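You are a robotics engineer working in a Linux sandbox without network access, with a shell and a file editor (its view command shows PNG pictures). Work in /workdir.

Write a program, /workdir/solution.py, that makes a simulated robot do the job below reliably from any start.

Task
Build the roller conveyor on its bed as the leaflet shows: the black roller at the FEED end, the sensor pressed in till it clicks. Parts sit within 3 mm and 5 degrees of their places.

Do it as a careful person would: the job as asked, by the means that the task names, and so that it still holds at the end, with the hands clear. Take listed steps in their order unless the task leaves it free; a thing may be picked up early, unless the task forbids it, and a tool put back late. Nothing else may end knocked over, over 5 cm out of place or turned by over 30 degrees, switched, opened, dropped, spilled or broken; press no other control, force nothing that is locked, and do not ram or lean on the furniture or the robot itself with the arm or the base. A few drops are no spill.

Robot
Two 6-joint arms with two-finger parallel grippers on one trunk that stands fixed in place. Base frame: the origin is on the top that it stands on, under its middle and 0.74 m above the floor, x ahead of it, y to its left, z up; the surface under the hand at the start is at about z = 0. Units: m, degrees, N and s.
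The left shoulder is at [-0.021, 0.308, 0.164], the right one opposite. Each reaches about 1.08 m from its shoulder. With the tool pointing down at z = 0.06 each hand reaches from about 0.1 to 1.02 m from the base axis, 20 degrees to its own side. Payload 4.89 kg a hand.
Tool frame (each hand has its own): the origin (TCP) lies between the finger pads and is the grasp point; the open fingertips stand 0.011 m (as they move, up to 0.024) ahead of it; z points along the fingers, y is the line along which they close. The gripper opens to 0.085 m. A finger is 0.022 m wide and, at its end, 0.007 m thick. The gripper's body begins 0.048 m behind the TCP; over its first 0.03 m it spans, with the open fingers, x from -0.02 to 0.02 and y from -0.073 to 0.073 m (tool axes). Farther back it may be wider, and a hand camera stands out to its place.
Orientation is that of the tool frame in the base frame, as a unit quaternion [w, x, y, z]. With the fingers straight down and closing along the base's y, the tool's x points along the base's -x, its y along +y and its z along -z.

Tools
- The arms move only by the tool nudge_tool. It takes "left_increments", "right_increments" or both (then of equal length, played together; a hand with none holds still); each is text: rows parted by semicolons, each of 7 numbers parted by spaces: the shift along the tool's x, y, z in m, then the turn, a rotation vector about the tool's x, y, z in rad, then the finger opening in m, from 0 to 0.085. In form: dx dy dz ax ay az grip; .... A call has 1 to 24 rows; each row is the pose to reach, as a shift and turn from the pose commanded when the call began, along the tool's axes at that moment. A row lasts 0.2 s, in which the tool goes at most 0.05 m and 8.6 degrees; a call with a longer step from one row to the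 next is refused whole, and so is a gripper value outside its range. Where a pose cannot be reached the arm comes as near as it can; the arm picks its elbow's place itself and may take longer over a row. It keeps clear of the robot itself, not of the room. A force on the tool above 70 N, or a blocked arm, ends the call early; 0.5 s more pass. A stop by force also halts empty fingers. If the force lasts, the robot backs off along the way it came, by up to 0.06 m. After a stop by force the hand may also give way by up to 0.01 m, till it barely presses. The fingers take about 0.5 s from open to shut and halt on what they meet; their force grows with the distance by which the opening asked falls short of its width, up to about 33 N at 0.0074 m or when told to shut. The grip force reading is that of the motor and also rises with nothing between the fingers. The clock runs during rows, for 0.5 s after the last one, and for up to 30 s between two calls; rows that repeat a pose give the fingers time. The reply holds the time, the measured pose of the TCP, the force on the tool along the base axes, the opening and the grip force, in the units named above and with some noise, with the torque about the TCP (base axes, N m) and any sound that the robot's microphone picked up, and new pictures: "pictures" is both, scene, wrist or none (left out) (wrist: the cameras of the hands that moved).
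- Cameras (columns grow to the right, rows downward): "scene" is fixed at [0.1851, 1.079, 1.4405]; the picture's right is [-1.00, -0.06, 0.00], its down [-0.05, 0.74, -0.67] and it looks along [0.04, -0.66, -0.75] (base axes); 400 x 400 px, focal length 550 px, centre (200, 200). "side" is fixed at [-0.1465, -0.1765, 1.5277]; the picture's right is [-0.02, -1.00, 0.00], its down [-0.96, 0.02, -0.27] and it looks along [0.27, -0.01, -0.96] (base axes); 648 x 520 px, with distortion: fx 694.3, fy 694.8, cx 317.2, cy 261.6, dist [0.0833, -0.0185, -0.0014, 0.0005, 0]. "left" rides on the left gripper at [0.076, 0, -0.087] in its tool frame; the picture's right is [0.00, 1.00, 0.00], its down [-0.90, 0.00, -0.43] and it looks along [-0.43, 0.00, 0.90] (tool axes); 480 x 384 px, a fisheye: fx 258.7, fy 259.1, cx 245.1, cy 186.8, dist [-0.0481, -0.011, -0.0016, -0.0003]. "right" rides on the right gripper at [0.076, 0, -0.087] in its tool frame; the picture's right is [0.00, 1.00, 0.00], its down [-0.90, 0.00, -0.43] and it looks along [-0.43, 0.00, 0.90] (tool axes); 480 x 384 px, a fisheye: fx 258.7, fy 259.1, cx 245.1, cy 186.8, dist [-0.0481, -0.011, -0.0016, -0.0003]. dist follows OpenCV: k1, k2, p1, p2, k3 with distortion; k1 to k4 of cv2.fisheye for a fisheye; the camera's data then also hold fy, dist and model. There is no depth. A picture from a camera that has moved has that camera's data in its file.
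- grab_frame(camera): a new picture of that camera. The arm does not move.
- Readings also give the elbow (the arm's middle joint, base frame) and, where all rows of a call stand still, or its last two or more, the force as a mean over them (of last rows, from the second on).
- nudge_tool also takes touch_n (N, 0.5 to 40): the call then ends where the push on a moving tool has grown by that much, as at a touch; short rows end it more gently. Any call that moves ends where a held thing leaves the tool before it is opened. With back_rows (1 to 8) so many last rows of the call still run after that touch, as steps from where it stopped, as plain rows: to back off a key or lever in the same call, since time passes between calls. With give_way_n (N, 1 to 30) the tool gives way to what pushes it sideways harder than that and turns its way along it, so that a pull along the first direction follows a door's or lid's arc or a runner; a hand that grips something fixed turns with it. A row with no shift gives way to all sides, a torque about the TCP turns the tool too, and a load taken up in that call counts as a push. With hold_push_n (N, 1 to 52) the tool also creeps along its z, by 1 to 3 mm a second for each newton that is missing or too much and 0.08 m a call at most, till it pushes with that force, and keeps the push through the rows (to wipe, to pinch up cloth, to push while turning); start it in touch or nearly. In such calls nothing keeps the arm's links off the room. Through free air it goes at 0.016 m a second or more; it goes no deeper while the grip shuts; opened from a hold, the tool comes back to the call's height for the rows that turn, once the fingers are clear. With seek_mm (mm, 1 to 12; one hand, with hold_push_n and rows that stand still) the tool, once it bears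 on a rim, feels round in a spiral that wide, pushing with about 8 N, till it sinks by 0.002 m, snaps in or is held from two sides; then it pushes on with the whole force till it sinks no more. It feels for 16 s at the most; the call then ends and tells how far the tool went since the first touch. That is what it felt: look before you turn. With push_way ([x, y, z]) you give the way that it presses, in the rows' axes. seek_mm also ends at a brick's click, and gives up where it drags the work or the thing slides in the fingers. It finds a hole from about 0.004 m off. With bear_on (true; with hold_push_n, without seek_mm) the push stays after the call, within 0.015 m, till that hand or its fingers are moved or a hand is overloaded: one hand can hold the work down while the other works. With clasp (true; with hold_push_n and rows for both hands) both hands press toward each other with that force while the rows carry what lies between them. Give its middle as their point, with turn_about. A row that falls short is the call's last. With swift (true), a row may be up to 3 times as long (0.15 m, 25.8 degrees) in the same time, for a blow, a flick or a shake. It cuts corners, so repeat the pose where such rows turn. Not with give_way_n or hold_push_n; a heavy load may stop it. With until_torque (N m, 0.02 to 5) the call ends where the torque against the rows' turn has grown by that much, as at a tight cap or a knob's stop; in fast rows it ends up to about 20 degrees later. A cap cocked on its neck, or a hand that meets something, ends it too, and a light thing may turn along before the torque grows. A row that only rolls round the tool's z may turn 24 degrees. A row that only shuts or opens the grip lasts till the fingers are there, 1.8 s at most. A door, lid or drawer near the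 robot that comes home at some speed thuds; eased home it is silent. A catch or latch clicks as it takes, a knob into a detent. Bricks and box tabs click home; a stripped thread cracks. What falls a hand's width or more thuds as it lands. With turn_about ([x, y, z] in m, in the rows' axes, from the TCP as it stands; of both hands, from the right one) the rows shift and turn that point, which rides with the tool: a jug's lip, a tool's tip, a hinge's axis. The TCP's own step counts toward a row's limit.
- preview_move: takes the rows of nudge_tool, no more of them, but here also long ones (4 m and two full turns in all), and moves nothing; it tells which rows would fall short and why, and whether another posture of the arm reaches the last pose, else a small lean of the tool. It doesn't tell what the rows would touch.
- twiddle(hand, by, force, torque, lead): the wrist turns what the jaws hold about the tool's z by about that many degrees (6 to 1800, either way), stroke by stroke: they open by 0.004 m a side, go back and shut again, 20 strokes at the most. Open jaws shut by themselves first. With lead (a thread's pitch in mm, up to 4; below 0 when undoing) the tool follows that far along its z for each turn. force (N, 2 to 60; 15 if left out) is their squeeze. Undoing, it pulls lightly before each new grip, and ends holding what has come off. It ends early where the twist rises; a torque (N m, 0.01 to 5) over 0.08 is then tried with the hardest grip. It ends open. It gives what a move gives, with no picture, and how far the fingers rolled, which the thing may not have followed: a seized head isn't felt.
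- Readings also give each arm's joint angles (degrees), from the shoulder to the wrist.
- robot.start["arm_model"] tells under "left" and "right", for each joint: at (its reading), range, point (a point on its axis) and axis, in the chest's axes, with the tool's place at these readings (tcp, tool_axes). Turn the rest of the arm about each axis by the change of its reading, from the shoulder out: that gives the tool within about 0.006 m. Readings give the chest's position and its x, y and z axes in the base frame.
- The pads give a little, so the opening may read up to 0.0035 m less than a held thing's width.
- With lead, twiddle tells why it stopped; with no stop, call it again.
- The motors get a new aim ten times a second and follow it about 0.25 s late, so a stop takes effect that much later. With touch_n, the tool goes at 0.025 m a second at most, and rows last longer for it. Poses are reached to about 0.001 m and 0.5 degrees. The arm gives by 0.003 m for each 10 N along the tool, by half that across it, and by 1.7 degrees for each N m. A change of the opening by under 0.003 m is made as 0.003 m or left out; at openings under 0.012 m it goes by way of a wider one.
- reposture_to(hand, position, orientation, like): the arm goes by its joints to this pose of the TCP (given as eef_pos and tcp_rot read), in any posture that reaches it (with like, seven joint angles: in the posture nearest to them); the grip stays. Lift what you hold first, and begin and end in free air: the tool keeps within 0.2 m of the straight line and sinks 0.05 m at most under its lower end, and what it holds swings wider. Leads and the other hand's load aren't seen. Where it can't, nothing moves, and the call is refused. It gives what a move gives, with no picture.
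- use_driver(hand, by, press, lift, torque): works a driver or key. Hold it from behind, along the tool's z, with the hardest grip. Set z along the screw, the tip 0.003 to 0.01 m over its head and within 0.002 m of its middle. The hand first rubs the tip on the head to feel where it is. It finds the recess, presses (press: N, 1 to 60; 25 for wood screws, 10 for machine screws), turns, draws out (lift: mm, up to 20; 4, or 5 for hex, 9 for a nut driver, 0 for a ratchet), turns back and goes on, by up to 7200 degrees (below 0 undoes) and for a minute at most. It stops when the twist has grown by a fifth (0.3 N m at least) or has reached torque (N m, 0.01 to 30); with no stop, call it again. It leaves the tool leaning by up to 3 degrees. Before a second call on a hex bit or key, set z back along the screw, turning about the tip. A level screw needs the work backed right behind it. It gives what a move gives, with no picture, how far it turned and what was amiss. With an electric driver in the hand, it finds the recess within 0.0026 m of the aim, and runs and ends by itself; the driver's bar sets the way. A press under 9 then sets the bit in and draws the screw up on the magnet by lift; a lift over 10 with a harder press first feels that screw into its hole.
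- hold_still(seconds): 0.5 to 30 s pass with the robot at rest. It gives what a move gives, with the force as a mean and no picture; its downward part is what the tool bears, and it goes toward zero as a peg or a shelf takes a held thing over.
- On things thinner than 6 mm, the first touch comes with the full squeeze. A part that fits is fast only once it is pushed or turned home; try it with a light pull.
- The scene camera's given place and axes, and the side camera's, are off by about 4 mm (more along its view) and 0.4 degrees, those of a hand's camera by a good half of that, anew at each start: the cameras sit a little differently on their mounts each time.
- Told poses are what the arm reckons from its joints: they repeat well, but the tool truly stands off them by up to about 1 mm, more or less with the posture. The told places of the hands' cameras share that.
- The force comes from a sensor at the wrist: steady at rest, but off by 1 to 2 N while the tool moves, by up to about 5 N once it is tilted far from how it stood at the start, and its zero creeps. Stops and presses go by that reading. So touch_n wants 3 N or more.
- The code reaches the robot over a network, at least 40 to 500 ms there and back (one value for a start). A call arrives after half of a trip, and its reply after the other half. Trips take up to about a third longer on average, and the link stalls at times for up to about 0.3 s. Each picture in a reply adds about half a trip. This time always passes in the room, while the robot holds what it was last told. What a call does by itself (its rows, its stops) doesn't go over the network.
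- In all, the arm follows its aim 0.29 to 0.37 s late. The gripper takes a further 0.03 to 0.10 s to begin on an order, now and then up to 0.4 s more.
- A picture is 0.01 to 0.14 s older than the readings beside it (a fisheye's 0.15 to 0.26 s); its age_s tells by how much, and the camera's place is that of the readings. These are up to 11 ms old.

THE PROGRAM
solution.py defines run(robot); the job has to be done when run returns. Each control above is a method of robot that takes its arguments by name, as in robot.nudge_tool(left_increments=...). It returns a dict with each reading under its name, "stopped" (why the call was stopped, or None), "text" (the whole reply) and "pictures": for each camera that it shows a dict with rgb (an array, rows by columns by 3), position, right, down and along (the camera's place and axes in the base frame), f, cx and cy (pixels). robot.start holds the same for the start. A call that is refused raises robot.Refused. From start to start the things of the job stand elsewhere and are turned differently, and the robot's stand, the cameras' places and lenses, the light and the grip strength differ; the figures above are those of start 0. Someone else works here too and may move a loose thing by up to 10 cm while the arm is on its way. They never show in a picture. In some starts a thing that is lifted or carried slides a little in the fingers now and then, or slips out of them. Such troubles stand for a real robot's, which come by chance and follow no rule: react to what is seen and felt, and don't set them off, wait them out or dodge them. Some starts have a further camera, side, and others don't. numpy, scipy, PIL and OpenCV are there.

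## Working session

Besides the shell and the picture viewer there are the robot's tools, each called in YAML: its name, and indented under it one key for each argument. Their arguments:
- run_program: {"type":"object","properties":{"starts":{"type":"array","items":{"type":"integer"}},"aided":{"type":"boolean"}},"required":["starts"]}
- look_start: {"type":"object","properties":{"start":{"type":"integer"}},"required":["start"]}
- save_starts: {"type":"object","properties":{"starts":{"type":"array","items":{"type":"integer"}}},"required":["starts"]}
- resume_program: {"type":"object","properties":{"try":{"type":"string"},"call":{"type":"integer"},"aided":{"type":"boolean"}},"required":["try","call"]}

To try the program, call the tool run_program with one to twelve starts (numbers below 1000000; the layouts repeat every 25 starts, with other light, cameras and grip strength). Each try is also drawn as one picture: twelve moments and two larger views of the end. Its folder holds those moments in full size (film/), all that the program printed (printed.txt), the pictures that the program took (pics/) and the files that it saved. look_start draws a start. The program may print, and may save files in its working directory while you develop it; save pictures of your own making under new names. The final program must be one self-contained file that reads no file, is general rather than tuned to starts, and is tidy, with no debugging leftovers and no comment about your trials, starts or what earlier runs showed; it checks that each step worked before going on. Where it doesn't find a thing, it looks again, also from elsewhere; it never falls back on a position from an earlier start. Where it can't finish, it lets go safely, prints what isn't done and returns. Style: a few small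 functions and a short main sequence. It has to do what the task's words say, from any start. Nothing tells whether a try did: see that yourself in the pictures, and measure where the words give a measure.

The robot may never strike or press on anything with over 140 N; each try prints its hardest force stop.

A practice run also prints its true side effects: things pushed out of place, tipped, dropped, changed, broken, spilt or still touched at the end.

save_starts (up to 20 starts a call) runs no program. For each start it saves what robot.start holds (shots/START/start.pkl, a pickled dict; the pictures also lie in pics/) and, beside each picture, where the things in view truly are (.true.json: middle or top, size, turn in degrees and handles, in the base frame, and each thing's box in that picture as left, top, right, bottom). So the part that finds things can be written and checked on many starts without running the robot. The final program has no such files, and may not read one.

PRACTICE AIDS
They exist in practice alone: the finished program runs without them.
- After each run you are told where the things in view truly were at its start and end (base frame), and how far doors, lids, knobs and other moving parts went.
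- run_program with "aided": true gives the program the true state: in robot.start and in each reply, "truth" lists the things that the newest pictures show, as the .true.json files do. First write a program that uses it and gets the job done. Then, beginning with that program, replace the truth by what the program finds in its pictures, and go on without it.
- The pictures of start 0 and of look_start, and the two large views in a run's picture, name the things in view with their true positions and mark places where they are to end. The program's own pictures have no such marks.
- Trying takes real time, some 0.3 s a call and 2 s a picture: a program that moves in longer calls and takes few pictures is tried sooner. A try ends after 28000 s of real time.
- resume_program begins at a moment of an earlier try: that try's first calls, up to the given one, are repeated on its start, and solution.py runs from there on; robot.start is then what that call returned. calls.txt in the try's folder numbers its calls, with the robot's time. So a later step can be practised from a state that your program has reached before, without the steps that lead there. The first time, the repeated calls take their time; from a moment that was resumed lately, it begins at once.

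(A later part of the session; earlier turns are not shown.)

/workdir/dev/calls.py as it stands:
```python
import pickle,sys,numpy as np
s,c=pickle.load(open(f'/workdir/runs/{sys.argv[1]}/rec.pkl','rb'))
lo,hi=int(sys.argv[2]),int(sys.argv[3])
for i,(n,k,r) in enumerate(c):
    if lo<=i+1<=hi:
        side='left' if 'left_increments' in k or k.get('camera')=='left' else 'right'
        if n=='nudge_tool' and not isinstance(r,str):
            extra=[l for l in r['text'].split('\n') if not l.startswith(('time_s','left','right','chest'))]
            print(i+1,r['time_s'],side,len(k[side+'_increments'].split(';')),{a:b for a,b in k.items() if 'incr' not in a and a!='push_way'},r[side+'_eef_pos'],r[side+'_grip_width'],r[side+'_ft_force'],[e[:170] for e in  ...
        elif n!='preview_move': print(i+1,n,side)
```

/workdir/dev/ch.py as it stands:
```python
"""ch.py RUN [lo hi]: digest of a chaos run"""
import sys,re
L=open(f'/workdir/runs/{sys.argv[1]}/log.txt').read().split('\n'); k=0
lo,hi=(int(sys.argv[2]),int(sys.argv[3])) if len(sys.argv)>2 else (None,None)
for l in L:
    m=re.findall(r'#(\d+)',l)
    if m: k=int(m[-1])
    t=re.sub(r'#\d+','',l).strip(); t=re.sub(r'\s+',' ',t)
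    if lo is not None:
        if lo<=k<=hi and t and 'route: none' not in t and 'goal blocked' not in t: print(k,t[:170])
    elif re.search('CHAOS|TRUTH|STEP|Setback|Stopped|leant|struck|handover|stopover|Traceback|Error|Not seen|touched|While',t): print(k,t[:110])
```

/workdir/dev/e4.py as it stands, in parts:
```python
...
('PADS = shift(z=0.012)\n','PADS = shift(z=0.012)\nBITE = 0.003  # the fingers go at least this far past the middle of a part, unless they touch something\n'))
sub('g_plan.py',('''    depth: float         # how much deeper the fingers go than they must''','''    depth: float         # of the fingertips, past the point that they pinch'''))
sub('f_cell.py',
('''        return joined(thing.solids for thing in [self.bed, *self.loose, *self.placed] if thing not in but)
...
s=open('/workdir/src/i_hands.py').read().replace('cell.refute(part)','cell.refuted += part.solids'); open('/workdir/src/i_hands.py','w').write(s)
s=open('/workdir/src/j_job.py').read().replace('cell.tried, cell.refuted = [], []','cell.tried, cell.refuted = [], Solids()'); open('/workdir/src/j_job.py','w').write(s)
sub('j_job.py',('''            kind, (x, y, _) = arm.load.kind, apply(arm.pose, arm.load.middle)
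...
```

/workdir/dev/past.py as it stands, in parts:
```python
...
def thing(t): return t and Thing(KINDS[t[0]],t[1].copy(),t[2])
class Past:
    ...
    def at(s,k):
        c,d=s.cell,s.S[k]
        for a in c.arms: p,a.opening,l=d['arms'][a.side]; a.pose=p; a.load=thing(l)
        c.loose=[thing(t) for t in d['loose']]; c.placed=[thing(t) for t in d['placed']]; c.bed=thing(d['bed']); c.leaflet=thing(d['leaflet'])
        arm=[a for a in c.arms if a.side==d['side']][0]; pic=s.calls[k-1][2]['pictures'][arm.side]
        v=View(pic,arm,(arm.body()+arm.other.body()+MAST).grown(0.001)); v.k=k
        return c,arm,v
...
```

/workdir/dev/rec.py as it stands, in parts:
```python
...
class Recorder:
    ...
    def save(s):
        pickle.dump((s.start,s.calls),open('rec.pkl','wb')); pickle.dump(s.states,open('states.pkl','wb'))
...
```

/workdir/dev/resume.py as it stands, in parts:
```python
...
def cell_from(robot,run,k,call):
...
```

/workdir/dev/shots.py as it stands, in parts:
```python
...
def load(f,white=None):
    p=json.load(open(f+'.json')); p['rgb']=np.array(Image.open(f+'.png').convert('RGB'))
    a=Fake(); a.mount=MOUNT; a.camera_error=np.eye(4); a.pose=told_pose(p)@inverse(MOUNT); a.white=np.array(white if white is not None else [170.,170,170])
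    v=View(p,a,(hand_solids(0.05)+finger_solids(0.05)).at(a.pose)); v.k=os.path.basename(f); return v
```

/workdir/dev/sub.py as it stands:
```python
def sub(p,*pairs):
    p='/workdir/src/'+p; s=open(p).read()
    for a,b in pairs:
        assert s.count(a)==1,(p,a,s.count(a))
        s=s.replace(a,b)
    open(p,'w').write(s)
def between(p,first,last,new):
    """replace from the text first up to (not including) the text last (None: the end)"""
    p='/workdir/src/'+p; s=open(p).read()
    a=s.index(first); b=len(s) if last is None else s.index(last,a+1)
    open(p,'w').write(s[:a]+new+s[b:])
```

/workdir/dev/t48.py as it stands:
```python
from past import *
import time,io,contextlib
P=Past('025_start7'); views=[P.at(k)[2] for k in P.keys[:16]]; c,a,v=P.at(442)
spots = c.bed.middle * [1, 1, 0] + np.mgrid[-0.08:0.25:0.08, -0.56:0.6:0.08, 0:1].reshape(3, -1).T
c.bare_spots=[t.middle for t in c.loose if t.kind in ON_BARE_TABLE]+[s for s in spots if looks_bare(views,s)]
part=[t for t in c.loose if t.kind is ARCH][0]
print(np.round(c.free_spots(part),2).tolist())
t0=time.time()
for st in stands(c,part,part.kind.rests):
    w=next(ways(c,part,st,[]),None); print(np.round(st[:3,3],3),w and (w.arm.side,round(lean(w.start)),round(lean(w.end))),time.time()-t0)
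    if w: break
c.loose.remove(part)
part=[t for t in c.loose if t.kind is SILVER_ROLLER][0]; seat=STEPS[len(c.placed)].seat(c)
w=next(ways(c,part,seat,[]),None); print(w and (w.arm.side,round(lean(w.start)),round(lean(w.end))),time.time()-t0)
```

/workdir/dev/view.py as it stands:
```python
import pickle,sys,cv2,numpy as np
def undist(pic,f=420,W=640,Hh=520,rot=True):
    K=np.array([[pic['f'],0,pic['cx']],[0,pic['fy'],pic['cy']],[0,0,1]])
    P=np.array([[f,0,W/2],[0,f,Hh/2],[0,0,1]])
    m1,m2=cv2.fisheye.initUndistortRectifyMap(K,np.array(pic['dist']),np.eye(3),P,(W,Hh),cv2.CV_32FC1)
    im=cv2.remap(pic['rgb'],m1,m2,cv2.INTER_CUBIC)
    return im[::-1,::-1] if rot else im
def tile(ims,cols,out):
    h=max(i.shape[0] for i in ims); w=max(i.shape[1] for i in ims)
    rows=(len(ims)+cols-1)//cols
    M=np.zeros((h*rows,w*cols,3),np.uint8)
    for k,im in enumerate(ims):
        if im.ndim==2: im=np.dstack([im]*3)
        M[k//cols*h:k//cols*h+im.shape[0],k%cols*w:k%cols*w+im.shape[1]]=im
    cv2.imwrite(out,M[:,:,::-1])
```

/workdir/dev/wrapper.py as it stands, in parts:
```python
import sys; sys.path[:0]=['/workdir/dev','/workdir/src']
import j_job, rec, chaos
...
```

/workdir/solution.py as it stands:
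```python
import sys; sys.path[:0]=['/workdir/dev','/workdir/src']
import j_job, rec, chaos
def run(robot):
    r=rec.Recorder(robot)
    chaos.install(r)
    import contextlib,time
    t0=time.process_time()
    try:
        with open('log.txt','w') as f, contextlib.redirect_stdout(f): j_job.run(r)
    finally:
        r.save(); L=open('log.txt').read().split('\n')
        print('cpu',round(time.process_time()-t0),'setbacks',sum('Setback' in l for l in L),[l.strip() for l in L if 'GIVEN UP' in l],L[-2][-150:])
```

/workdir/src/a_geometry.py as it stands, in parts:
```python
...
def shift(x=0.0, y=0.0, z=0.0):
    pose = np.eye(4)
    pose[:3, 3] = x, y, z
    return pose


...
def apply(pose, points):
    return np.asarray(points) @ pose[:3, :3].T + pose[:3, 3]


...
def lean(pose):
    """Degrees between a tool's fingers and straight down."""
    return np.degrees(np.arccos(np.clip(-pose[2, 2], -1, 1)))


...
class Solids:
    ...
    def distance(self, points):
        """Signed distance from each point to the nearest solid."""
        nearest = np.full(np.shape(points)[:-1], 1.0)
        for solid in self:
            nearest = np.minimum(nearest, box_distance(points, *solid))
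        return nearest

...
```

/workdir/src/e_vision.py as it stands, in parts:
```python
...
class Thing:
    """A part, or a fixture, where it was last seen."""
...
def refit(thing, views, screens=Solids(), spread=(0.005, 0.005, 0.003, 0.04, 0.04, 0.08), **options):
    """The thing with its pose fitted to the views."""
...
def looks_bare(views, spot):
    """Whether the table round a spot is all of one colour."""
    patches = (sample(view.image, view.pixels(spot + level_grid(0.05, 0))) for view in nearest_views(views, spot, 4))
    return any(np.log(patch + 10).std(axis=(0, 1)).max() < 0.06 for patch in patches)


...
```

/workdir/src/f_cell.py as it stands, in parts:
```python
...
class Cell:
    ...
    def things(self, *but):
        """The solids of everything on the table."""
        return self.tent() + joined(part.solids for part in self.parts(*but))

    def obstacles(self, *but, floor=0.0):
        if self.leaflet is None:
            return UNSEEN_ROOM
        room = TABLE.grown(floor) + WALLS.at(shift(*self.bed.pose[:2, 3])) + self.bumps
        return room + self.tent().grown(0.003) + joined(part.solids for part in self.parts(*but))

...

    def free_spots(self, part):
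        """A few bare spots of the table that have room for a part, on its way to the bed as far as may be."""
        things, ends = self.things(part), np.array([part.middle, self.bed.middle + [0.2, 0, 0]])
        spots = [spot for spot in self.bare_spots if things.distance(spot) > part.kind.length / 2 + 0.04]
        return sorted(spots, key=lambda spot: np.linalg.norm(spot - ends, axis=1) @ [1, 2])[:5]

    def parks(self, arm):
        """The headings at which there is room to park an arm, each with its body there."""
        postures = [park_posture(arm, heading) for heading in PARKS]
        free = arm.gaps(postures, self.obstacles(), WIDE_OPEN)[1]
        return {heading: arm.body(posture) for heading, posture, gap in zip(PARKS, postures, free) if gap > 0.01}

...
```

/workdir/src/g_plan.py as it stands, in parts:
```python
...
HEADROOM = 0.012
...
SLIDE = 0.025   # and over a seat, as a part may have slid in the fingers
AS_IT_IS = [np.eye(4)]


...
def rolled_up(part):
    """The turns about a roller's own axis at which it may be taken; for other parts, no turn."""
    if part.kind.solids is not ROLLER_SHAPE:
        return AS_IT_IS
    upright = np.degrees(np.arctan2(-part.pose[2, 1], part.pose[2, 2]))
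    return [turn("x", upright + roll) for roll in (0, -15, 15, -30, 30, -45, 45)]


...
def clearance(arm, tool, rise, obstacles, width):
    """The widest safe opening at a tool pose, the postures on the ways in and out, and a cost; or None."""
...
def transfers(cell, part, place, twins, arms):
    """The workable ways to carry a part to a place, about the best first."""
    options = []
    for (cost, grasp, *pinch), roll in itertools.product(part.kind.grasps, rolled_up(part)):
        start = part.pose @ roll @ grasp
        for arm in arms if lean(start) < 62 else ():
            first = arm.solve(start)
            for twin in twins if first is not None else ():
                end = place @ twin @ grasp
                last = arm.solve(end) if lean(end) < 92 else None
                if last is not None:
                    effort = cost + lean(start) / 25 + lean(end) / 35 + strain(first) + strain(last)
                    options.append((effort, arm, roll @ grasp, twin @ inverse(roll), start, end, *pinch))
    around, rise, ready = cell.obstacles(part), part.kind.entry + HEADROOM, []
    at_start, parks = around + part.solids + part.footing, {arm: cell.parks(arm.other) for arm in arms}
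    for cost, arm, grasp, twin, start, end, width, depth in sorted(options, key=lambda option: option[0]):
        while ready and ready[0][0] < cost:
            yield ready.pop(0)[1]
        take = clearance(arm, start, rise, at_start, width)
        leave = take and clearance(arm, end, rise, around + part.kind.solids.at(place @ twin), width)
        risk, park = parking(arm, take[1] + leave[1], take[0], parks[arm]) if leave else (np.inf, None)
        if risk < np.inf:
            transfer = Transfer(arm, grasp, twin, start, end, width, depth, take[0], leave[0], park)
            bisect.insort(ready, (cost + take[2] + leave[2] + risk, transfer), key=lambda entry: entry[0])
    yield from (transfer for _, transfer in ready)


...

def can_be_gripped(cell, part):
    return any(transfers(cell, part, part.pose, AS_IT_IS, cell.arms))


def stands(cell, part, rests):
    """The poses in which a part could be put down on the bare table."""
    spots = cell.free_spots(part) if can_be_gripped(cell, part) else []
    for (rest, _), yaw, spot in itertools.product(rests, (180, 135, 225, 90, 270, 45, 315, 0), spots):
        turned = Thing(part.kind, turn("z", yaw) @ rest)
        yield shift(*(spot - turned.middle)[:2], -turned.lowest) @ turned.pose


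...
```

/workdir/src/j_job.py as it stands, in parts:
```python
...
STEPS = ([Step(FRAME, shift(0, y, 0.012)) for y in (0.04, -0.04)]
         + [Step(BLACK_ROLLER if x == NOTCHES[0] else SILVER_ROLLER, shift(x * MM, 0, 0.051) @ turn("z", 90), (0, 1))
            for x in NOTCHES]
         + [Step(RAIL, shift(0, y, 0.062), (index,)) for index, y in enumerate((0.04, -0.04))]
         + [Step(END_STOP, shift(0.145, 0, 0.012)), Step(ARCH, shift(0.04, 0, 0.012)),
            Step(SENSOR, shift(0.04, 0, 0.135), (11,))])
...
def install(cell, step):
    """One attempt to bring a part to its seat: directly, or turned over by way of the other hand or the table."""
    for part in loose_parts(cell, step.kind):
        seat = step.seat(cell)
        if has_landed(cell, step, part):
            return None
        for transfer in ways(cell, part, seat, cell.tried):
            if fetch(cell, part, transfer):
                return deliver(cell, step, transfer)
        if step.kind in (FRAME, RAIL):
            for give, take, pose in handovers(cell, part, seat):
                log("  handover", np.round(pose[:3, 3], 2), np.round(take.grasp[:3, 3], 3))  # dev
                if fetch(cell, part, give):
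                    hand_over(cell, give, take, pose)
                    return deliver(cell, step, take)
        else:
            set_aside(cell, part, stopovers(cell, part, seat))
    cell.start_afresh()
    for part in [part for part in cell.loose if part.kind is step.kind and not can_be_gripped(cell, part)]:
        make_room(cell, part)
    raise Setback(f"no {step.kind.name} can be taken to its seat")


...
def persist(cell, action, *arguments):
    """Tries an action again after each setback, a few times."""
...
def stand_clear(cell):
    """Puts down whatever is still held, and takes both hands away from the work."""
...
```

```bash
cd /workdir && cat > /tmp/e.py <<'EOF'
import sys; sys.path.insert(0,'/workdir/dev')
from sub import *
between('g_plan.py','def can_be_gripped','def stands','''def can_be_gripped(cell, part):
    around = cell.obstacles(part) + part.solids + part.footing
    holds = ((part.pose @ roll @ grasp, width) for _, grasp, width, _ in part.kind.grasps for roll in rolled_up(part))
    return any(lean(tool) < STEEPEST and clearance(arm, tool, part.kind.entry + HEADROOM, around, width)
               for tool, width in holds for arm in cell.arms)


''')
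sub('g_plan.py',('if lean(start) < 62 else','if lean(start) < STEEPEST else'),('AS_IT_IS = [np.eye(4)]\n','STEEPEST = 62   # degrees that the fingers may lean at a pick\nAS_IT_IS = [np.eye(4)]\n'))
between('f_cell.py','    def free_spots','    def parks','''    def free_spots(self, part):
        """A few bare spots of the table for a part: roomy ones, near it and the bed."""
        spots = np.reshape(self.bare_spots, (-1, 3))
        room = self.things(part).distance(spots) - part.kind.length / 2
        costs = (np.linalg.norm(spots - part.middle, axis=1) - 10 * np.minimum(room, 0.08)
                 + 2 * np.linalg.norm(spots - self.bed.middle - [0.1, 0, 0], axis=1))
        return [spots[k] for k in np.argsort(costs) if room[k] > 0.03][:5]

''')
EOF
python /tmp/e.py && cd dev && timeout 500 python t48.py 2>&1 | tail -12; cat rec.py | head -50; sed -n 1,3p ../runs/calls.txt; python ch.py 025_start10 | sed -n 1,40p; python calls.py 025_start7 436 444
```

```text
[[0.47, 0.57, 0.0], [0.39, 0.57, 0.0], [0.55, 0.57, 0.0], [0.55, -0.39, 0.0], [0.55, -0.47, 0.0]]
[ 0.471  0.574 -0.   ] ('left', 0, 0) 0.1822371482849121
('left', 3, 0) 0.9908246994018555
import pickle,time,sys
def hook(calls_len,states):
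    """record light cell state at each snap"""
    import f_cell
    orig=f_cell.Cell.snap
    def T(t): return t and (t.kind.name,t.pose.copy(),float(t.support))
    def snap(c,arm):
        v=orig(c,arm); v.k=calls_len()
        states[v.k]=dict(side=arm.side,caller=sys._getframe(1).f_code.co_name,arms={a.side:(a.pose.copy(),a.opening,T(a.load)) for a in c.arms},
                         loose=[T(t) for t in c.loose],placed=[T(t) for t in c.placed],bed=T(c.bed),leaflet=T(c.leaflet))
        states['cal']={a.side:(a.camera_error.copy(),a.white.copy()) for a in c.arms}
        return v
    f_cell.Cell.snap=snap
class Recorder:
    """Wraps the robot, keeps every call and reply for offline replay."""
    def __init__(s,robot):
        s.robot=robot; s.start=robot.start; s.Refused=robot.Refused; s.calls=[]; s.states={}
        hook(lambda:len(s.calls),s.states)
    def __getattr__(s,name):
        f=getattr(s.robot,name)
        def call(**kw):
            try: r=f(**kw)
            except s.Refused as e:
                s.calls.append((name,kw,str(e))); raise
            s.calls.append((name,kw,r))
            if name=='grab_frame': print(f'      #{len(s.calls)}',end='')
            return r
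        return call
    def save(s):
        pickle.dump((s.start,s.calls),open('rec.pkl','wb')); pickle.dump(s.states,open('states.pkl','wb'))
class Replay:
    class Refused(Exception): pass
    def __init__(s,path): s.start,s.calls=pickle.load(open(path,'rb')); s.k=0
    def __getattr__(s,name):
        def call(**kw):
            if s.k>=len(s.calls): raise SystemExit('replay over')
            n,k,r=s.calls[s.k]; s.k+=1
            if n!=name: raise SystemExit(f'replay diverged at {s.k}: {n} vs {name}')
            if isinstance(r,str): raise s.Refused(r)
            return r
        return call
70 CHAOS drop side frame [ 0.428 -0.266 0.115]
70 Setback: the side frame slipped out of the fingers.
78 TRUTH side frame [0.362, -0.308, 0.039] -100.0 0
78 TRUTH side frame [0.416, -0.316, 0.039] -100.0 0
106 TRUTH side frame [0.35, 0.05, 0.043] -90.0 0
106 STEP DONE side frame calls 51 drops 1
121 CHAOS drop side frame [0.27 0.05 0.107]
121 Setback: the side frame slipped out of the fingers.
131 TRUTH side frame [0.301, 0.012, 0.049] -91.0 4
161 TRUTH side frame [0.27, 0.05, 0.043] -90.0 0
161 STEP DONE side frame calls 55 drops 1
181 CHAOS drop black roller [0.288 0.347 0.099]
181 Setback: the black roller slipped out of the fingers.
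192 TRUTH drive roller [0.288, 0.387, 0.018] 80.0 150
217 TRUTH drive roller [0.31, 0.149, 0.051] 90.0 146
217 STEP DONE black roller calls 56 drops 1
234 CHAOS drop silver roller [0.342 0.367 0.108]
234 Setback: the silver roller slipped out of the fingers.
242 TRUTH roller [0.265, 0.349, 0.018] -96.0 9
242 TRUTH roller [0.416, 0.228, 0.012] 101.0 128
242 TRUTH roller [0.373, 0.568, 0.012] 19.0 79
242 TRUTH roller [0.365, 0.292, 0.012] 32.0 39
242 TRUTH roller [0.273, 0.429, 0.018] -96.0 2
271 TRUTH roller [0.312, 0.11, 0.051] 90.0 124
271 STEP DONE silver roller calls 54 drops 1
289 CHAOS drop silver roller [0.297 0.276 0.101]
289 Setback: the silver roller slipped out of the fingers.
300 TRUTH roller [0.333, 0.337, 0.015] -50.0 8
313 touched [0.5, -0.2, -14.1, 0.4, -0.1, 0.0] [-0.7 0.5 1.3] 0.009
313 Setback: the fingers did not get hold of the silver roller.
328 touched [-0.4, -0.5, -14.2, 0.1, -0.1, 0.3] [-0.1 0.4 0.9] 0.009
328 Setback: the fingers did not get hold of the silver roller.
344 touched [0.3, -0.2, -14.0, -0.2, 0.2, -0.0] [-0.3 0.7 1.5] 0.009
344 Setback: the fingers did not get hold of the silver roller.
363 touched [-0.3, 0.4, -13.1, 0.3, 0.0, -0.2] [ 0. -0.3 1.2] 0.009
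363 Setback: the fingers did not get hold of the silver roller.
384 touched [-0.1, -0.3, -13.6, 0.2, -0.2, 0.0] [-0.3 0. 1.8] 0.009
384 Setback: the fingers did not get hold of the silver roller.
403 touched [1.0, -0.1, -14.2, 0.4, -0.1, 0.2] [-0.5 1.1 1.8] 0.009
403 Setback: the fingers did not get hold of the silver roller.
436 grab_frame left
438 736.7 left 5 {} [0.5954, 0.3983, 0.1513] 0.036 [0.3, 0.1, -0.2] []
439 grab_frame left
441 740.9 left 17 {} [0.5658, 0.3682, 0.1509] 0.036 [0.9, 0.2, 0.0] []
442 grab_frame left
444 759.4 left 5 {} [0.5667, 0.3685, 0.1508] 0.036 [0.5, 0.1, -0.3] []sed: can't read ../runs/calls.txt: No such file or directory
```

```bash
cd /workdir && cat > dev/rewrap.py <<'EOF'
import sys; sys.path[:0]=['/workdir/dev','/workdir/src']
import json,contextlib,numpy as np
import j_job,resume,past
from j_job import *
def run(robot):
    name,k,call,n=json.load(open('/workdir/dev/resume.json'))[0] if False else min(json.load(open('/workdir/dev/resume.json')),key=lambda e:abs(e[4]-robot.start['time_s']))[:4]
    P=past.Past(name); views=[P.at(j)[2] for j in P.keys[:16]]; c0=P.at(P.keys[16])[0]; first=[t.middle for t in c0.loose if t.kind in ON_BARE_TABLE]
    cell,r=resume.cell_from(robot,name,k,call); cell.views=views
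    spots = cell.bed.middle * [1, 1, 0] + np.mgrid[-0.08:0.25:0.08, -0.56:0.6:0.08, 0:1].reshape(3, -1).T
    cell.bare_spots=first+[s for s in spots if looks_bare(views,s)]
    cell.fallen.add(STEPS[len(cell.placed)].kind)
    try:
        with open('log.txt','w') as f, contextlib.redirect_stdout(f):
            for step in STEPS[len(cell.placed):][:n]:
                persist(cell,install,step); print('  STEP DONE',step.kind.name,len(r.calls))
            stand_clear(cell)
    finally:
        r.save(); print([l.strip() for l in open('log.txt') if 'Setback' in l or 'STEP' in l])
EOF
cat > dev/mkresume.py <<'EOF'
"""mkresume.py RUN K CALL NSTEPS ...: set up solution.py to resume at call CALL with the state of snap K"""
import sys,json,pickle,shutil
a=sys.argv[1:]; out=[]
for i in range(0,len(a),4):
    run,k,call,n=a[i],*map(int,a[i+1:i+4]); calls=pickle.load(open(f'/workdir/runs/{run}/rec.pkl','rb'))[1]
    out.append([run,k,call,n,[c[2]['time_s'] for c in calls[:call] if not isinstance(c[2],str) and 'time_s' in c[2]][-1]])
json.dump(out,open('/workdir/dev/resume.json','w')); print(out); shutil.copy('/workdir/dev/rewrap.py','/workdir/solution.py')
EOF
cd dev; python calls.py 025_start10 296 304; ls ../runs/025_start7 ../runs/calls.txt; python mkresume.py 025_start7 442 442 2 025_start10 303 303 4
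```

```text
296 504.7 right 13 {} [0.5327, -0.0677, 0.3326] 0.036 [0.1, 0.7, 0.2] []
297 508.0 right 13 {} [0.4585, -0.403, 0.4218] 0.036 [0.3, -0.1, 0.2] []
299 511.6 left 14 {} [0.3175, 0.2568, 0.1477] 0.0288 [0.0, 0.0, 0.3] []
300 grab_frame left
302 514.7 left 11 {} [0.2656, 0.2764, 0.148] 0.0288 [-0.1, -2.5, -0.1] []
303 grab_frame left
../runs/025_start7:
calls.txt
film
film.png
log.txt
pics
printed.txt
rec.pkl
solution.py
states.pkl
[['025_start7', 442, 442, 2, 740.9], ['025_start10', 303, 303, 4, 514.7]]ls: cannot access '../runs/calls.txt': No such file or directory
```

resume_program:
  try: "025_start7"
  call: 442

```text
start 7: the program ran to its end; ended at 1369 s after 114 calls; force stops 0; side effects: none; picture: runs/026_start7/film.png
truly, at the start (base frame, m): side frame middle [0.402, -0.3, 0.039], turned -102.0 degrees; guide rail middle [0.08, -0.222, 0.008], turned 124.0 degrees; side frame middle [0.455, -0.311, 0.039], turned -102.0 degrees; guide rail middle [0.258, -0.258, 0.008], turned -82.0 degrees; drive roller middle [0.151, 0.301, 0.012], turned -36.0 degrees; roller middle [0.296, 0.311, 0.018], turned -85.0 degrees; roller middle [0.299, 0.271, 0.018], turned -85.0 degrees; roller middle [0.244, 0.552, 0.012], turned 124.0 degrees; roller middle [0.285, 0.43, 0.018], turned -85.0 degrees; roller middle [0.289, 0.391, 0.018], turned -85.0 degrees; sensor arch middle [0.532, 0.436, 0.058], turned 167.0 degrees; end stop middle [0.459, 0.204, 0.044], turned 15.0 degrees; counting sensor middle [0.391, 0.25, 0.012], turned -164.0 degrees; leaflet middle [0.622, 0.007, 0.133], turned -88.0 degrees; arch stand middle [0.41, 0.415, 0.009], turned 0.0 degrees; slotted block middle [0.459, 0.204, 0.009], turned 15.0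 degrees
truly, at the end (base frame, m): side frame middle [0.35, 0.051, 0.043], turned -90.0 degrees; guide rail middle [0.351, 0.051, 0.07], turned 90.0 degrees; side frame middle [0.27, 0.05, 0.043], turned -90.0 degrees; guide rail middle [0.258, -0.258, 0.008], turned -82.0 degrees; drive roller middle [0.311, 0.15, 0.051], turned -90.0 degrees; roller middle [0.31, -0.009, 0.051], turned -90.0 degrees; roller middle [0.31, 0.11, 0.051], turned -90.0 degrees; roller middle [0.31, -0.049, 0.051], turned 90.0 degrees; roller middle [0.31, 0.031, 0.051], turned -90.0 degrees; roller middle [0.312, 0.071, 0.051], turned -90.0 degrees; sensor arch middle [0.47, 0.574, 0.058], turned -180.0 degrees; end stop middle [0.459, 0.204, 0.044], turned 15.0 degrees; counting sensor middle [0.391, 0.25, 0.012], turned -164.0 degrees; arch stand middle [0.41, 0.415, 0.009], turned 0.0 degrees; frame rack middle [0.428, -0.305, 0.009], turned -102.0 degrees; roller cradle middle [0.291, 0.371, 0.006], turned -85.0 degrees
['Setback: no silver roller can be taken to its seat.', 'Setback: the sensor arch had to be set aside first.', 'STEP DONE silver roller 84', 'STEP DONE guide rail 112']
```

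resume_program:
  try: "025_start10"
  call: 303

```text
start 10: the program ran to its end; ended at 778 s after 148 calls; force stops 0; side effects: none; picture: runs/027_start10/film.png
truly, at the start (base frame, m): side frame middle [0.362, -0.308, 0.039], turned -100.0 degrees; guide rail middle [0.139, -0.196, 0.008], turned 111.0 degrees; side frame middle [0.415, -0.317, 0.039], turned -100.0 degrees; guide rail middle [0.295, -0.281, 0.008], turned -89.0 degrees; drive roller middle [0.269, 0.389, 0.018], turned -96.0 degrees; roller middle [0.264, 0.35, 0.018], turned -96.0 degrees; roller middle [0.406, 0.272, 0.012], turned -88.0 degrees; roller middle [0.373, 0.568, 0.012], turned 19.0 degrees; roller middle [0.278, 0.469, 0.018], turned -96.0 degrees; roller middle [0.273, 0.429, 0.018], turned -96.0 degrees; sensor arch middle [0.456, 0.516, 0.058], turned -125.0 degrees; end stop middle [0.438, 0.181, 0.044], turned -2.0 degrees; counting sensor middle [0.533, 0.282, 0.012], turned 86.0 degrees; leaflet middle [0.617, 0.013, 0.133], turned -95.0 degrees; arch stand middle [0.41, 0.415, 0.009], turned 0.0 degrees; frame rack middle [0.389, -0.312, 0.009], turned -100.0 degrees
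truly, at the end (base frame, m): side frame middle [0.27, 0.05, 0.043], turned -90.0 degrees; guide rail middle [0.139, -0.196, 0.008], turned 111.0 degrees; side frame middle [0.35, 0.05, 0.043], turned -90.0 degrees; guide rail middle [0.295, -0.281, 0.008], turned -89.0 degrees; drive roller middle [0.31, 0.15, 0.051], turned 90.0 degrees; roller middle [0.31, -0.049, 0.051], turned -90.0 degrees; roller middle [0.312, 0.111, 0.051], turned 90.0 degrees; roller middle [0.311, -0.009, 0.051], turned -90.0 degrees; roller middle [0.31, 0.03, 0.051], turned 90.0 degrees; roller middle [0.31, 0.071, 0.051], turned -90.0 degrees; sensor arch middle [0.457, 0.516, 0.058], turned -126.0 degrees; end stop middle [0.438, 0.181, 0.044], turned -2.0 degrees; counting sensor middle [0.533, 0.282, 0.012], turned 86.0 degrees; arch stand middle [0.41, 0.415, 0.009], turned 0.0 degrees; frame rack middle [0.389, -0.312, 0.009], turned -100.0 degrees
['Setback: the fingers did not get hold of the silver roller.', 'STEP DONE silver roller 50', 'STEP DONE silver roller 78', 'Setback: the silver roller slipped out of the fingers.', 'STEP DONE silver roller 121', 'STEP DONE silver roller 146']
```

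```bash
cd /workdir/dev && python ch.py 026_start7 0 60 | cut -c1-190
```

```text
6 look silver roller [0.566 0.398 0.012] 0.14 2 [([0.566, 0.398, 0.012], 0.76)]
6 lookalikes [-0.1, -0.0, -0.1, 0.0, 0.2, -0.1] 0.76 0.78 False
6 set aside silver roller [0.39 0.57 0.01] 1.0
6 left lean 15 0.0776 0.085 0.3 [ 0. -0.009 0.019]
6 set aside silver roller [0.39 0.57 0.01] 1.0
6 left lean 15 0.0776 0.085 0.3 [ 0. -0.009 0.019]
6 set aside silver roller [0.47 0.57 0.01] 1.0
6 left lean 15 0.0776 0.085 0.3 [ 0. -0.009 0.019]
6 set aside silver roller [ 0.55 -0.39 0.01] 1.0
6 left lean 15 0.0776 0.085 0.3 [ 0. -0.009 0.019]
6 set aside silver roller [0.47 0.57 0.01] 1.0
6 left lean 15 0.0776 0.085 0.3 [ 0. -0.009 0.019]
6 set aside silver roller [0.39 0.57 0.01] 1.0
6 left lean 15 0.0776 0.085 0.3 [ 0. -0.009 0.019]
6 set aside silver roller [0.47 0.57 0.01] 1.0
6 left lean 15 0.0776 0.085 0.3 [ 0. -0.009 0.019]
6 set aside silver roller [ 0.55 -0.39 0.01] 1.0
6 left lean 15 0.0776 0.085 0.3 [ 0. -0.009 0.019]
6 set aside silver roller [ 0.55 -0.31 0.01] 1.0
6 left lean 15 0.0776 0.0776 0.3 [ 0. -0.009 0.019]
6 set aside silver roller [0.39 0.57 0.01] 1.0
6 left lean 15 0.0776 0.085 0.3 [ 0. -0.009 0.019]
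6 set aside silver roller [0.47 0.57 0.01] 1.0
6 left lean 15 0.0776 0.085 0.3 [ 0. -0.009 0.019]
6 set aside silver roller [ 0.55 -0.31 0.01] 1.0
6 left lean 15 0.0776 0.085 0.3 [ 0. -0.009 0.019]
6 set aside silver roller [0.39 0.57 0.01] 1.0
6 left lean 15 0.0776 0.085 0.3 [ 0. -0.009 0.019]
6 set aside silver roller [0.47 0.57 0.01] 1.0
6 left lean 15 0.0776 0.085 0.3 [ 0. -0.009 0.019]
6 set aside silver roller [ 0.55 -0.31 0.01] 1.0
6 left lean 15 0.0776 0.085 0.3 [ 0. -0.009 0.019]
6 set aside silver roller [0.39 0.57 0.01] 1.0
6 left lean 15 0.0776 0.085 0.3 [ 0. -0.009 0.019]
6 set aside silver roller [0.47 0.57 0.01] 1.0
6 left lean 15 0.0776 0.085 0.3 [ 0. -0.009 0.019]
6 set aside silver roller [ 0.55 -0.39 0.01] 1.0
6 left lean 15 0.0776 0.085 0.3 [ 0. -0.009 0.019]
6 set aside silver roller [ 0.55 -0.31 0.01] 1.0
6 left lean 15 0.0776 0.0776 0.3 [ 0. -0.009 0.019]
6 set aside silver roller [0.47 0.57 0.01] 1.0
6 left lean 15 0.0776 0.085 0.3 [ 0. -0.009 0.019]
6 set aside silver roller [0.39 0.57 0.01] 1.0
6 left lean 15 0.0776 0.085 0.3 [ 0. -0.009 0.019]
6 set aside silver roller [0.39 0.57 0.01] 1.0
6 left lean 15 0.0776 0.085 0.3 [ 0. -0.009 0.019]
6 set aside silver roller [0.47 0.57 0.01] 1.0
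6 left lean 15 0.0776 0.085 0.3 [ 0. -0.009 0.019]
6 set aside silver roller [ 0.55 -0.39 0.01] 1.0
6 left lean 15 0.0776 0.085 0.3 [ 0. -0.009 0.019]
6 Setback: no silver roller can be taken to its seat.
36 look silver roller [0.566 0.398 0.012] 0.14 2 [([0.566, 0.399, 0.014], 0.77)]
36 lookalikes [-0.0, -0.0, -0.1, 0.0, 0.1, 0.0] 0.77 0.78 False
42 look sensor arch [0.531 0.436 0.082] 0.16 2 [([0.532, 0.436, 0.082], 0.88)]
42 lookalikes [-0.0, 0.1, -0.1, 0.0, 0.0, 0.0] 0.88 0.89 False
42 set aside sensor arch [ 0.47 0.57 -0. ] 1.0
42 left lean 0 0.054 0.054 0.3 [-0. -0. 0.122]
47 hover [0.2, -0.4, 0.2, -0.0, -0.2, 0.0] support 0.81
47 confirm sensor arch support 0.74 share 0.98
47 grip 0.032 [0.4, -0.3, 0.4, 0.4, 0.2, 0.2] [-0.1 -0.2 0.5]
52 in hand [-0.8, 0.0, 1.5, -0.0, 0.2, -0.1] support 0.84 evidence 236 views 1
52 lowered [ 0.3 0.8 -0.3] [0.6 0.3 1.2]
52 Setback: the sensor arch had to be set aside first.
```

```bash
cd /workdir && cat > /tmp/e.py <<'EOF'
import sys; sys.path.insert(0,'/workdir/dev')
from sub import *
sub('j_job.py',(''' if part.kind is step.kind and not can_be_gripped(cell, part)]:''',''' if part.kind is step.kind]:'''))
EOF
python /tmp/e.py && cd dev && cat > t50.py <<'EOF'
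from past import *
import io,contextlib,collections
R=collections.defaultdict(list)
def err(part,views,screens,spread,reaches):
    seen=refit(part,views,screens,spread=spread,reaches=reaches)
    return np.linalg.norm(apply(seen.pose, part.kind.core) - apply(part.pose, part.kind.core), axis=1).max()*1000,seen.support
OPT={'now':((0.0015,0.0015,0.001,0.01,0.01,0.01),(6,4,3,2,1.5,1.5)),'z3':((0.0015,0.0015,0.003,0.02,0.02,0.01),(6,4,3,2,1.5,1.5))}
for run in '025_start9 025_start16 022_start54 022_start55 022_start56 022_start59'.split():
    P=Past(run)
    for k in P.keys:
        if P.S[k].get('caller')!='<lambda>': continue
        c,a,v=P.at(k); n=len(c.placed); later=[j for j in P.keys if j>k]
        if not later or len(P.S[later[0]]['placed'])<=n: continue
        part=thing(P.S[later[0]]['placed'][n])
        for name,(sp,re) in OPT.items():
            for dz in (0,4,6):
                e,s=err(Thing(part.kind,shift(z=-dz*MM)@part.pose),[v],c.things(),sp,re)
                R[part.kind.name,name,dz].append((e,s))
for key,vals in R.items():
    vals=np.array(vals); print(key,len(vals),'accepted',int(((vals[:,0]<3.5)&(vals[:,1]>0.55)).sum()),'err',np.round(np.percentile(vals[:,0],(0,50,100)),1),'sup',np.round(np.percentile(vals[:,1],(0,50,100)),2))
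EOF
python t50.py
```

```text
('side frame', 'now', 0) 12 accepted 12 err [0.7 1.  1.2] sup [0.92 0.95 0.98]
('side frame', 'now', 4) 12 accepted 12 err [0.5 1.1 1.7] sup [0.67 0.72 0.77]
('side frame', 'now', 6) 12 accepted 12 err [0.6 1.  1.7] sup [0.59 0.69 0.75]
('side frame', 'z3', 0) 12 accepted 12 err [0.9 1.2 1.6] sup [0.92 0.96 0.98]
('side frame', 'z3', 4) 12 accepted 1 err [1.9 5.1 5.6] sup [0.77 0.96 0.98]
('side frame', 'z3', 6) 12 accepted 4 err [2.4 4.  8.1] sup [0.68 0.75 0.96]
('black roller', 'now', 0) 6 accepted 6 err [0.2 0.4 0.9] sup [0.7  0.86 0.92]
('black roller', 'now', 4) 6 accepted 6 err [0.4 0.9 1.4] sup [0.74 0.78 0.9 ]
('black roller', 'now', 6) 6 accepted 6 err [0.5 0.8 1.6] sup [0.63 0.72 0.79]
('black roller', 'z3', 0) 6 accepted 6 err [0.4 0.9 1.3] sup [0.7  0.85 0.9 ]
('black roller', 'z3', 4) 6 accepted 6 err [1.3 2.5 3.3] sup [0.62 0.82 0.91]
('black roller', 'z3', 6) 6 accepted 2 err [2.1 4.1 5.1] sup [0.74 0.82 0.9 ]
('silver roller', 'now', 0) 28 accepted 28 err [0.2 0.7 1.3] sup [0.76 0.84 0.92]
('silver roller', 'now', 4) 28 accepted 13 err [0.5 1.1 2. ] sup [0.37 0.49 0.9 ]
('silver roller', 'now', 6) 28 accepted 2 err [0.4 0.9 1.8] sup [0.36 0.43 0.6 ]
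('silver roller', 'z3', 0) 28 accepted 28 err [0.5 1.3 2.7] sup [0.76 0.84 0.9 ]
('silver roller', 'z3', 4) 28 accepted 4 err [2.9 4.6 5.9] sup [0.77 0.84 0.91]
('silver roller', 'z3', 6) 28 accepted 0 err [4.2 6.2 7.6] sup [0.66 0.83 0.88]
('guide rail', 'now', 0) 9 accepted 8 err [0.4 0.8 1.1] sup [0.49 0.86 1.  ]
('guide rail', 'now', 4) 9 accepted 6 err [0.5 0.8 1. ] sup [0.3  0.67 0.8 ]
('guide rail', 'now', 6) 9 accepted 7 err [0.5 0.9 1.5] sup [0.31 0.58 0.78]
('guide rail', 'z3', 0) 9 accepted 5 err [1.9 3.5 4.4] sup [0.83 0.91 1.  ]
('guide rail', 'z3', 4) 9 accepted 2 err [2.5 4.6 6.4] sup [0.49 0.78 1.  ]
('guide rail', 'z3', 6) 9 accepted 3 err [2.8 5.6 7.3] sup [0.49 0.72 0.99]
('end stop', 'now', 0) 5 accepted 5 err [0.3 0.5 1.4] sup [0.91 0.98 1.  ]
('end stop', 'now', 4) 5 accepted 5 err [1.4 1.7 2.8] sup [0.58 0.81 0.87]
('end stop', 'now', 6) 5 accepted 2 err [0.6 0.8 3.4] sup [0.19 0.43 0.59]
('end stop', 'z3', 0) 5 accepted 5 err [0.6 1.  2.4] sup [0.91 0.98 1.  ]
('end stop', 'z3', 4) 5 accepted 4 err [2.3 3.3 3.9] sup [0.91 0.97 1.  ]
('end stop', 'z3', 6) 5 accepted 0 err [3.4 4.9 5.7] sup [0.19 0.96 1.  ]
('sensor arch', 'now', 0) 5 accepted 5 err [0.2 0.7 0.8] sup [0.77 0.83 0.95]
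('sensor arch', 'now', 4) 5 accepted 5 err [1.6 1.8 2.4] sup [0.64 0.79 0.85]
('sensor arch', 'now', 6) 5 accepted 4 err [0.9 1.6 2. ] sup [0.53 0.62 0.63]
('sensor arch', 'z3', 0) 5 accepted 5 err [0.3 1.1 1.4] sup [0.77 0.83 0.95]
('sensor arch', 'z3', 4) 5 accepted 1 err [3.5 4.  4.4] sup [0.73 0.85 0.94]
('sensor arch', 'z3', 6) 5 accepted 3 err [2.3 3.5 5.4] sup [0.57 0.71 0.88]
('sensor', 'now', 0) 5 accepted 5 err [0.4 0.5 1.3] sup [0.93 0.94 1.  ]
('sensor', 'now', 4) 5 accepted 4 err [0.3 1.4 3.1] sup [0.45 0.64 0.97]
('sensor', 'now', 6) 5 accepted 3 err [0.3 0.3 0.7] sup [0.28 0.56 0.61]
('sensor', 'z3', 0) 5 accepted 5 err [0.6 0.9 1.7] sup [0.93 0.97 1.  ]
('sensor', 'z3', 4) 5 accepted 0 err [3.7 4.4 4.6] sup [0.91 0.96 1.  ]
('sensor', 'z3', 6) 5 accepted 3 err [0.5 1.2 1.4] sup [0.34 0.57 0.61]
```

```bash
cd /workdir/dev && python - <<'EOF'
import glob,re,collections,os,numpy as np
R=collections.defaultdict(list)
names='side frame|black roller|silver roller|guide rail|end stop|sensor arch|sensor'.split('|')
for d in sorted(glob.glob('../runs/0*')):
    if int(os.path.basename(d)[:3])<19: continue
    f=d+'/log.txt' if os.path.exists(d+'/log.txt') else d+'/printed.txt'
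    seq=[]
    for l in open(f):
        m=re.search(r'(lowered|pressed|sought) \[\s*(\S+)\s+(\S+)\s+(\S+?)\s*\]',l)
        if m:
            if m[1]=='lowered': seq=[]
            seq.append((m[1][0],float(m[4])))
        m=re.search(r'placed (.*?) \[',l)
        if m and seq:
            R[m[1]].append((seq[-1][1],seq,os.path.basename(d))); seq=[]
for k,v in R.items():
    z=np.array([a[0] for a in v]); print(k,len(z),np.percentile(z,(0,10,50,90,100)).round(1),[(a[1],a[2]) for a in v if a[0]>2 or len(a[1])>1])
EOF
```

```text
side frame 39 [-3.7  0.8  1.2  1.9  2.1] [([('l', 10.3), ('p', 4.4), ('s', 1.1)], '019_start26'), ([('l', 2.1)], '019_start46'), ([('l', 10.8), ('p', 1.4)], '021_start28'), ([('l', 10.2), ('p', 10.1), ('s', 1.0)], '022_start55'), ([('l', 5.0), ('p', -3.7)], '022_start56'), ([('l', 5.5), ('p', 0.8)], '022_start56'), ([('l', 9.9), ('p', 1.5)], '022_start59'), ([('l', 9.7), ('p', 0.8)], '025_start16'), ([('l', 2.1)], '025_start9')]
black roller 20 [-1.1 -0.9  0.2  1.5  2. ] [([('l', 3.4), ('p', 2.0)], '025_start7')]
silver roller 95 [-2.9 -0.5  0.6  2.2  3.7] [([('l', 2.5)], '019_start26'), ([('l', 2.4)], '019_start28'), ([('l', 3.1), ('p', 1.3)], '019_start46'), ([('l', 2.2)], '020_start46'), ([('l', 2.2)], '020_start46'), ([('l', 2.4)], '020_start46'), ([('l', 2.2)], '021_start28'), ([('l', 2.2)], '021_start33'), ([('l', 2.8)], '022_start33'), ([('l', 2.3)], '022_start54'), ([('l', 2.2)], '022_start55'), ([('l', 6.1), ('p', 2.6)], '022_start59'), ([('l', 4.0), ('p', 3.7)], '025_start10'), ([('l', 2.9)], '025_start9'), ([('l', 3.1), ('p', 3.0)], '027_start10')]
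guide rail 36 [-3.3 -0.5  1.9  6.2  7. ] [([('l', 3.0)], '019_start28'), ([('l', 13.2), ('p', 9.6), ('s', -1.5)], '020_start28'), ([('l', 6.0), ('p', 5.8)], '021_start28'), ([('l', 2.1)], '021_start28'), ([('l', 11.1), ('p', 11.0), ('s', 5.1)], '021_start32'), ([('l', 9.9), ('p', 6.5)], '021_start33'), ([('l', 10.9), ('p', 1.5)], '021_start39'), ([('l', 9.8), ('p', -0.4)], '021_start39'), ([('l', 13.2), ('p', 12.2), ('s', 2.1)], '022_start32'), ([('l', 12.5), ('p', 11.8), ('s', 2.1)], '022_start32'), ([('l', 12.5), ('p', 2.9)], '022_start33'), ([('l', 12.4), ('p', 12.2), ('s', 1.8)], '022_start54'), ([('l', 2.6)], '022_start54'), ([('l', 11.4), ('p', 11.4), ('s', -0.6)], '022_start55'), ([('l', 13.4), ('p', 7.0)], '022_start56'), ([('l', 8.2), ('p', 7.9), ('s', 6.1)], '024_start3'), ([('l', 7.9), ('p', 6.9)], '024_start3'), ([('l', 6.4), ('p', 6.1)], '024_start3'), ([('l', 12.8), ('p', 6.3)], '024_start3'), ([('l', 10.2), ('p', 1.1)], '025_start10'), ([('l', 3.1), ('p', 3.1)], '025_start16'), ([('l', 14.1), ('p', 13.8), ('s', 2.1)], '025_start9'), ([('l', 12.3), ('p', 2.9)], '025_start9')]
end stop 13 [-3.5 -2.1  0.4  3.1  4.7] [([('l', 13.0), ('p', 12.9), ('s', 3.3)], '020_start46'), ([('l', 6.2), ('p', -2.4)], '021_start28'), ([('l', 10.2), ('p', 1.5)], '022_start33'), ([('l', 12.0), ('p', 11.7), ('s', 2.2)], '022_start56'), ([('l', 10.1), ('p', 4.7)], '024_start3'), ([('l', 9.1), ('p', -0.1)], '025_start9')]
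sensor arch 13 [-1.6 -1.3 -0.6  0.9  2.1] [([('l', 11.8), ('p', 9.1), ('s', 2.1)], '021_start28'), ([('l', 8.6), ('p', 8.5), ('s', -0.5)], '022_start33'), ([('l', 10.1), ('p', 0.9)], '024_start3')]
sensor 12 [-0.6 -0.5  2.4  3.7  4.7] [([('l', 7.5), ('p', 7.3), ('s', 3.2)], '019_start26'), ([('l', 2.1)], '021_start28'), ([('l', 7.5), ('p', 7.0), ('s', 3.7)], '022_start33'), ([('l', 2.6)], '022_start54'), ([('l', 2.7)], '022_start55'), ([('l', 4.2), ('p', 3.7)], '022_start56'), ([('l', 8.0), ('p', 7.5), ('s', 4.7)], '024_start3'), ([('l', 2.3)], '025_start16'), ([('l', 4.9), ('p', 0.0)], '025_start9')]
```

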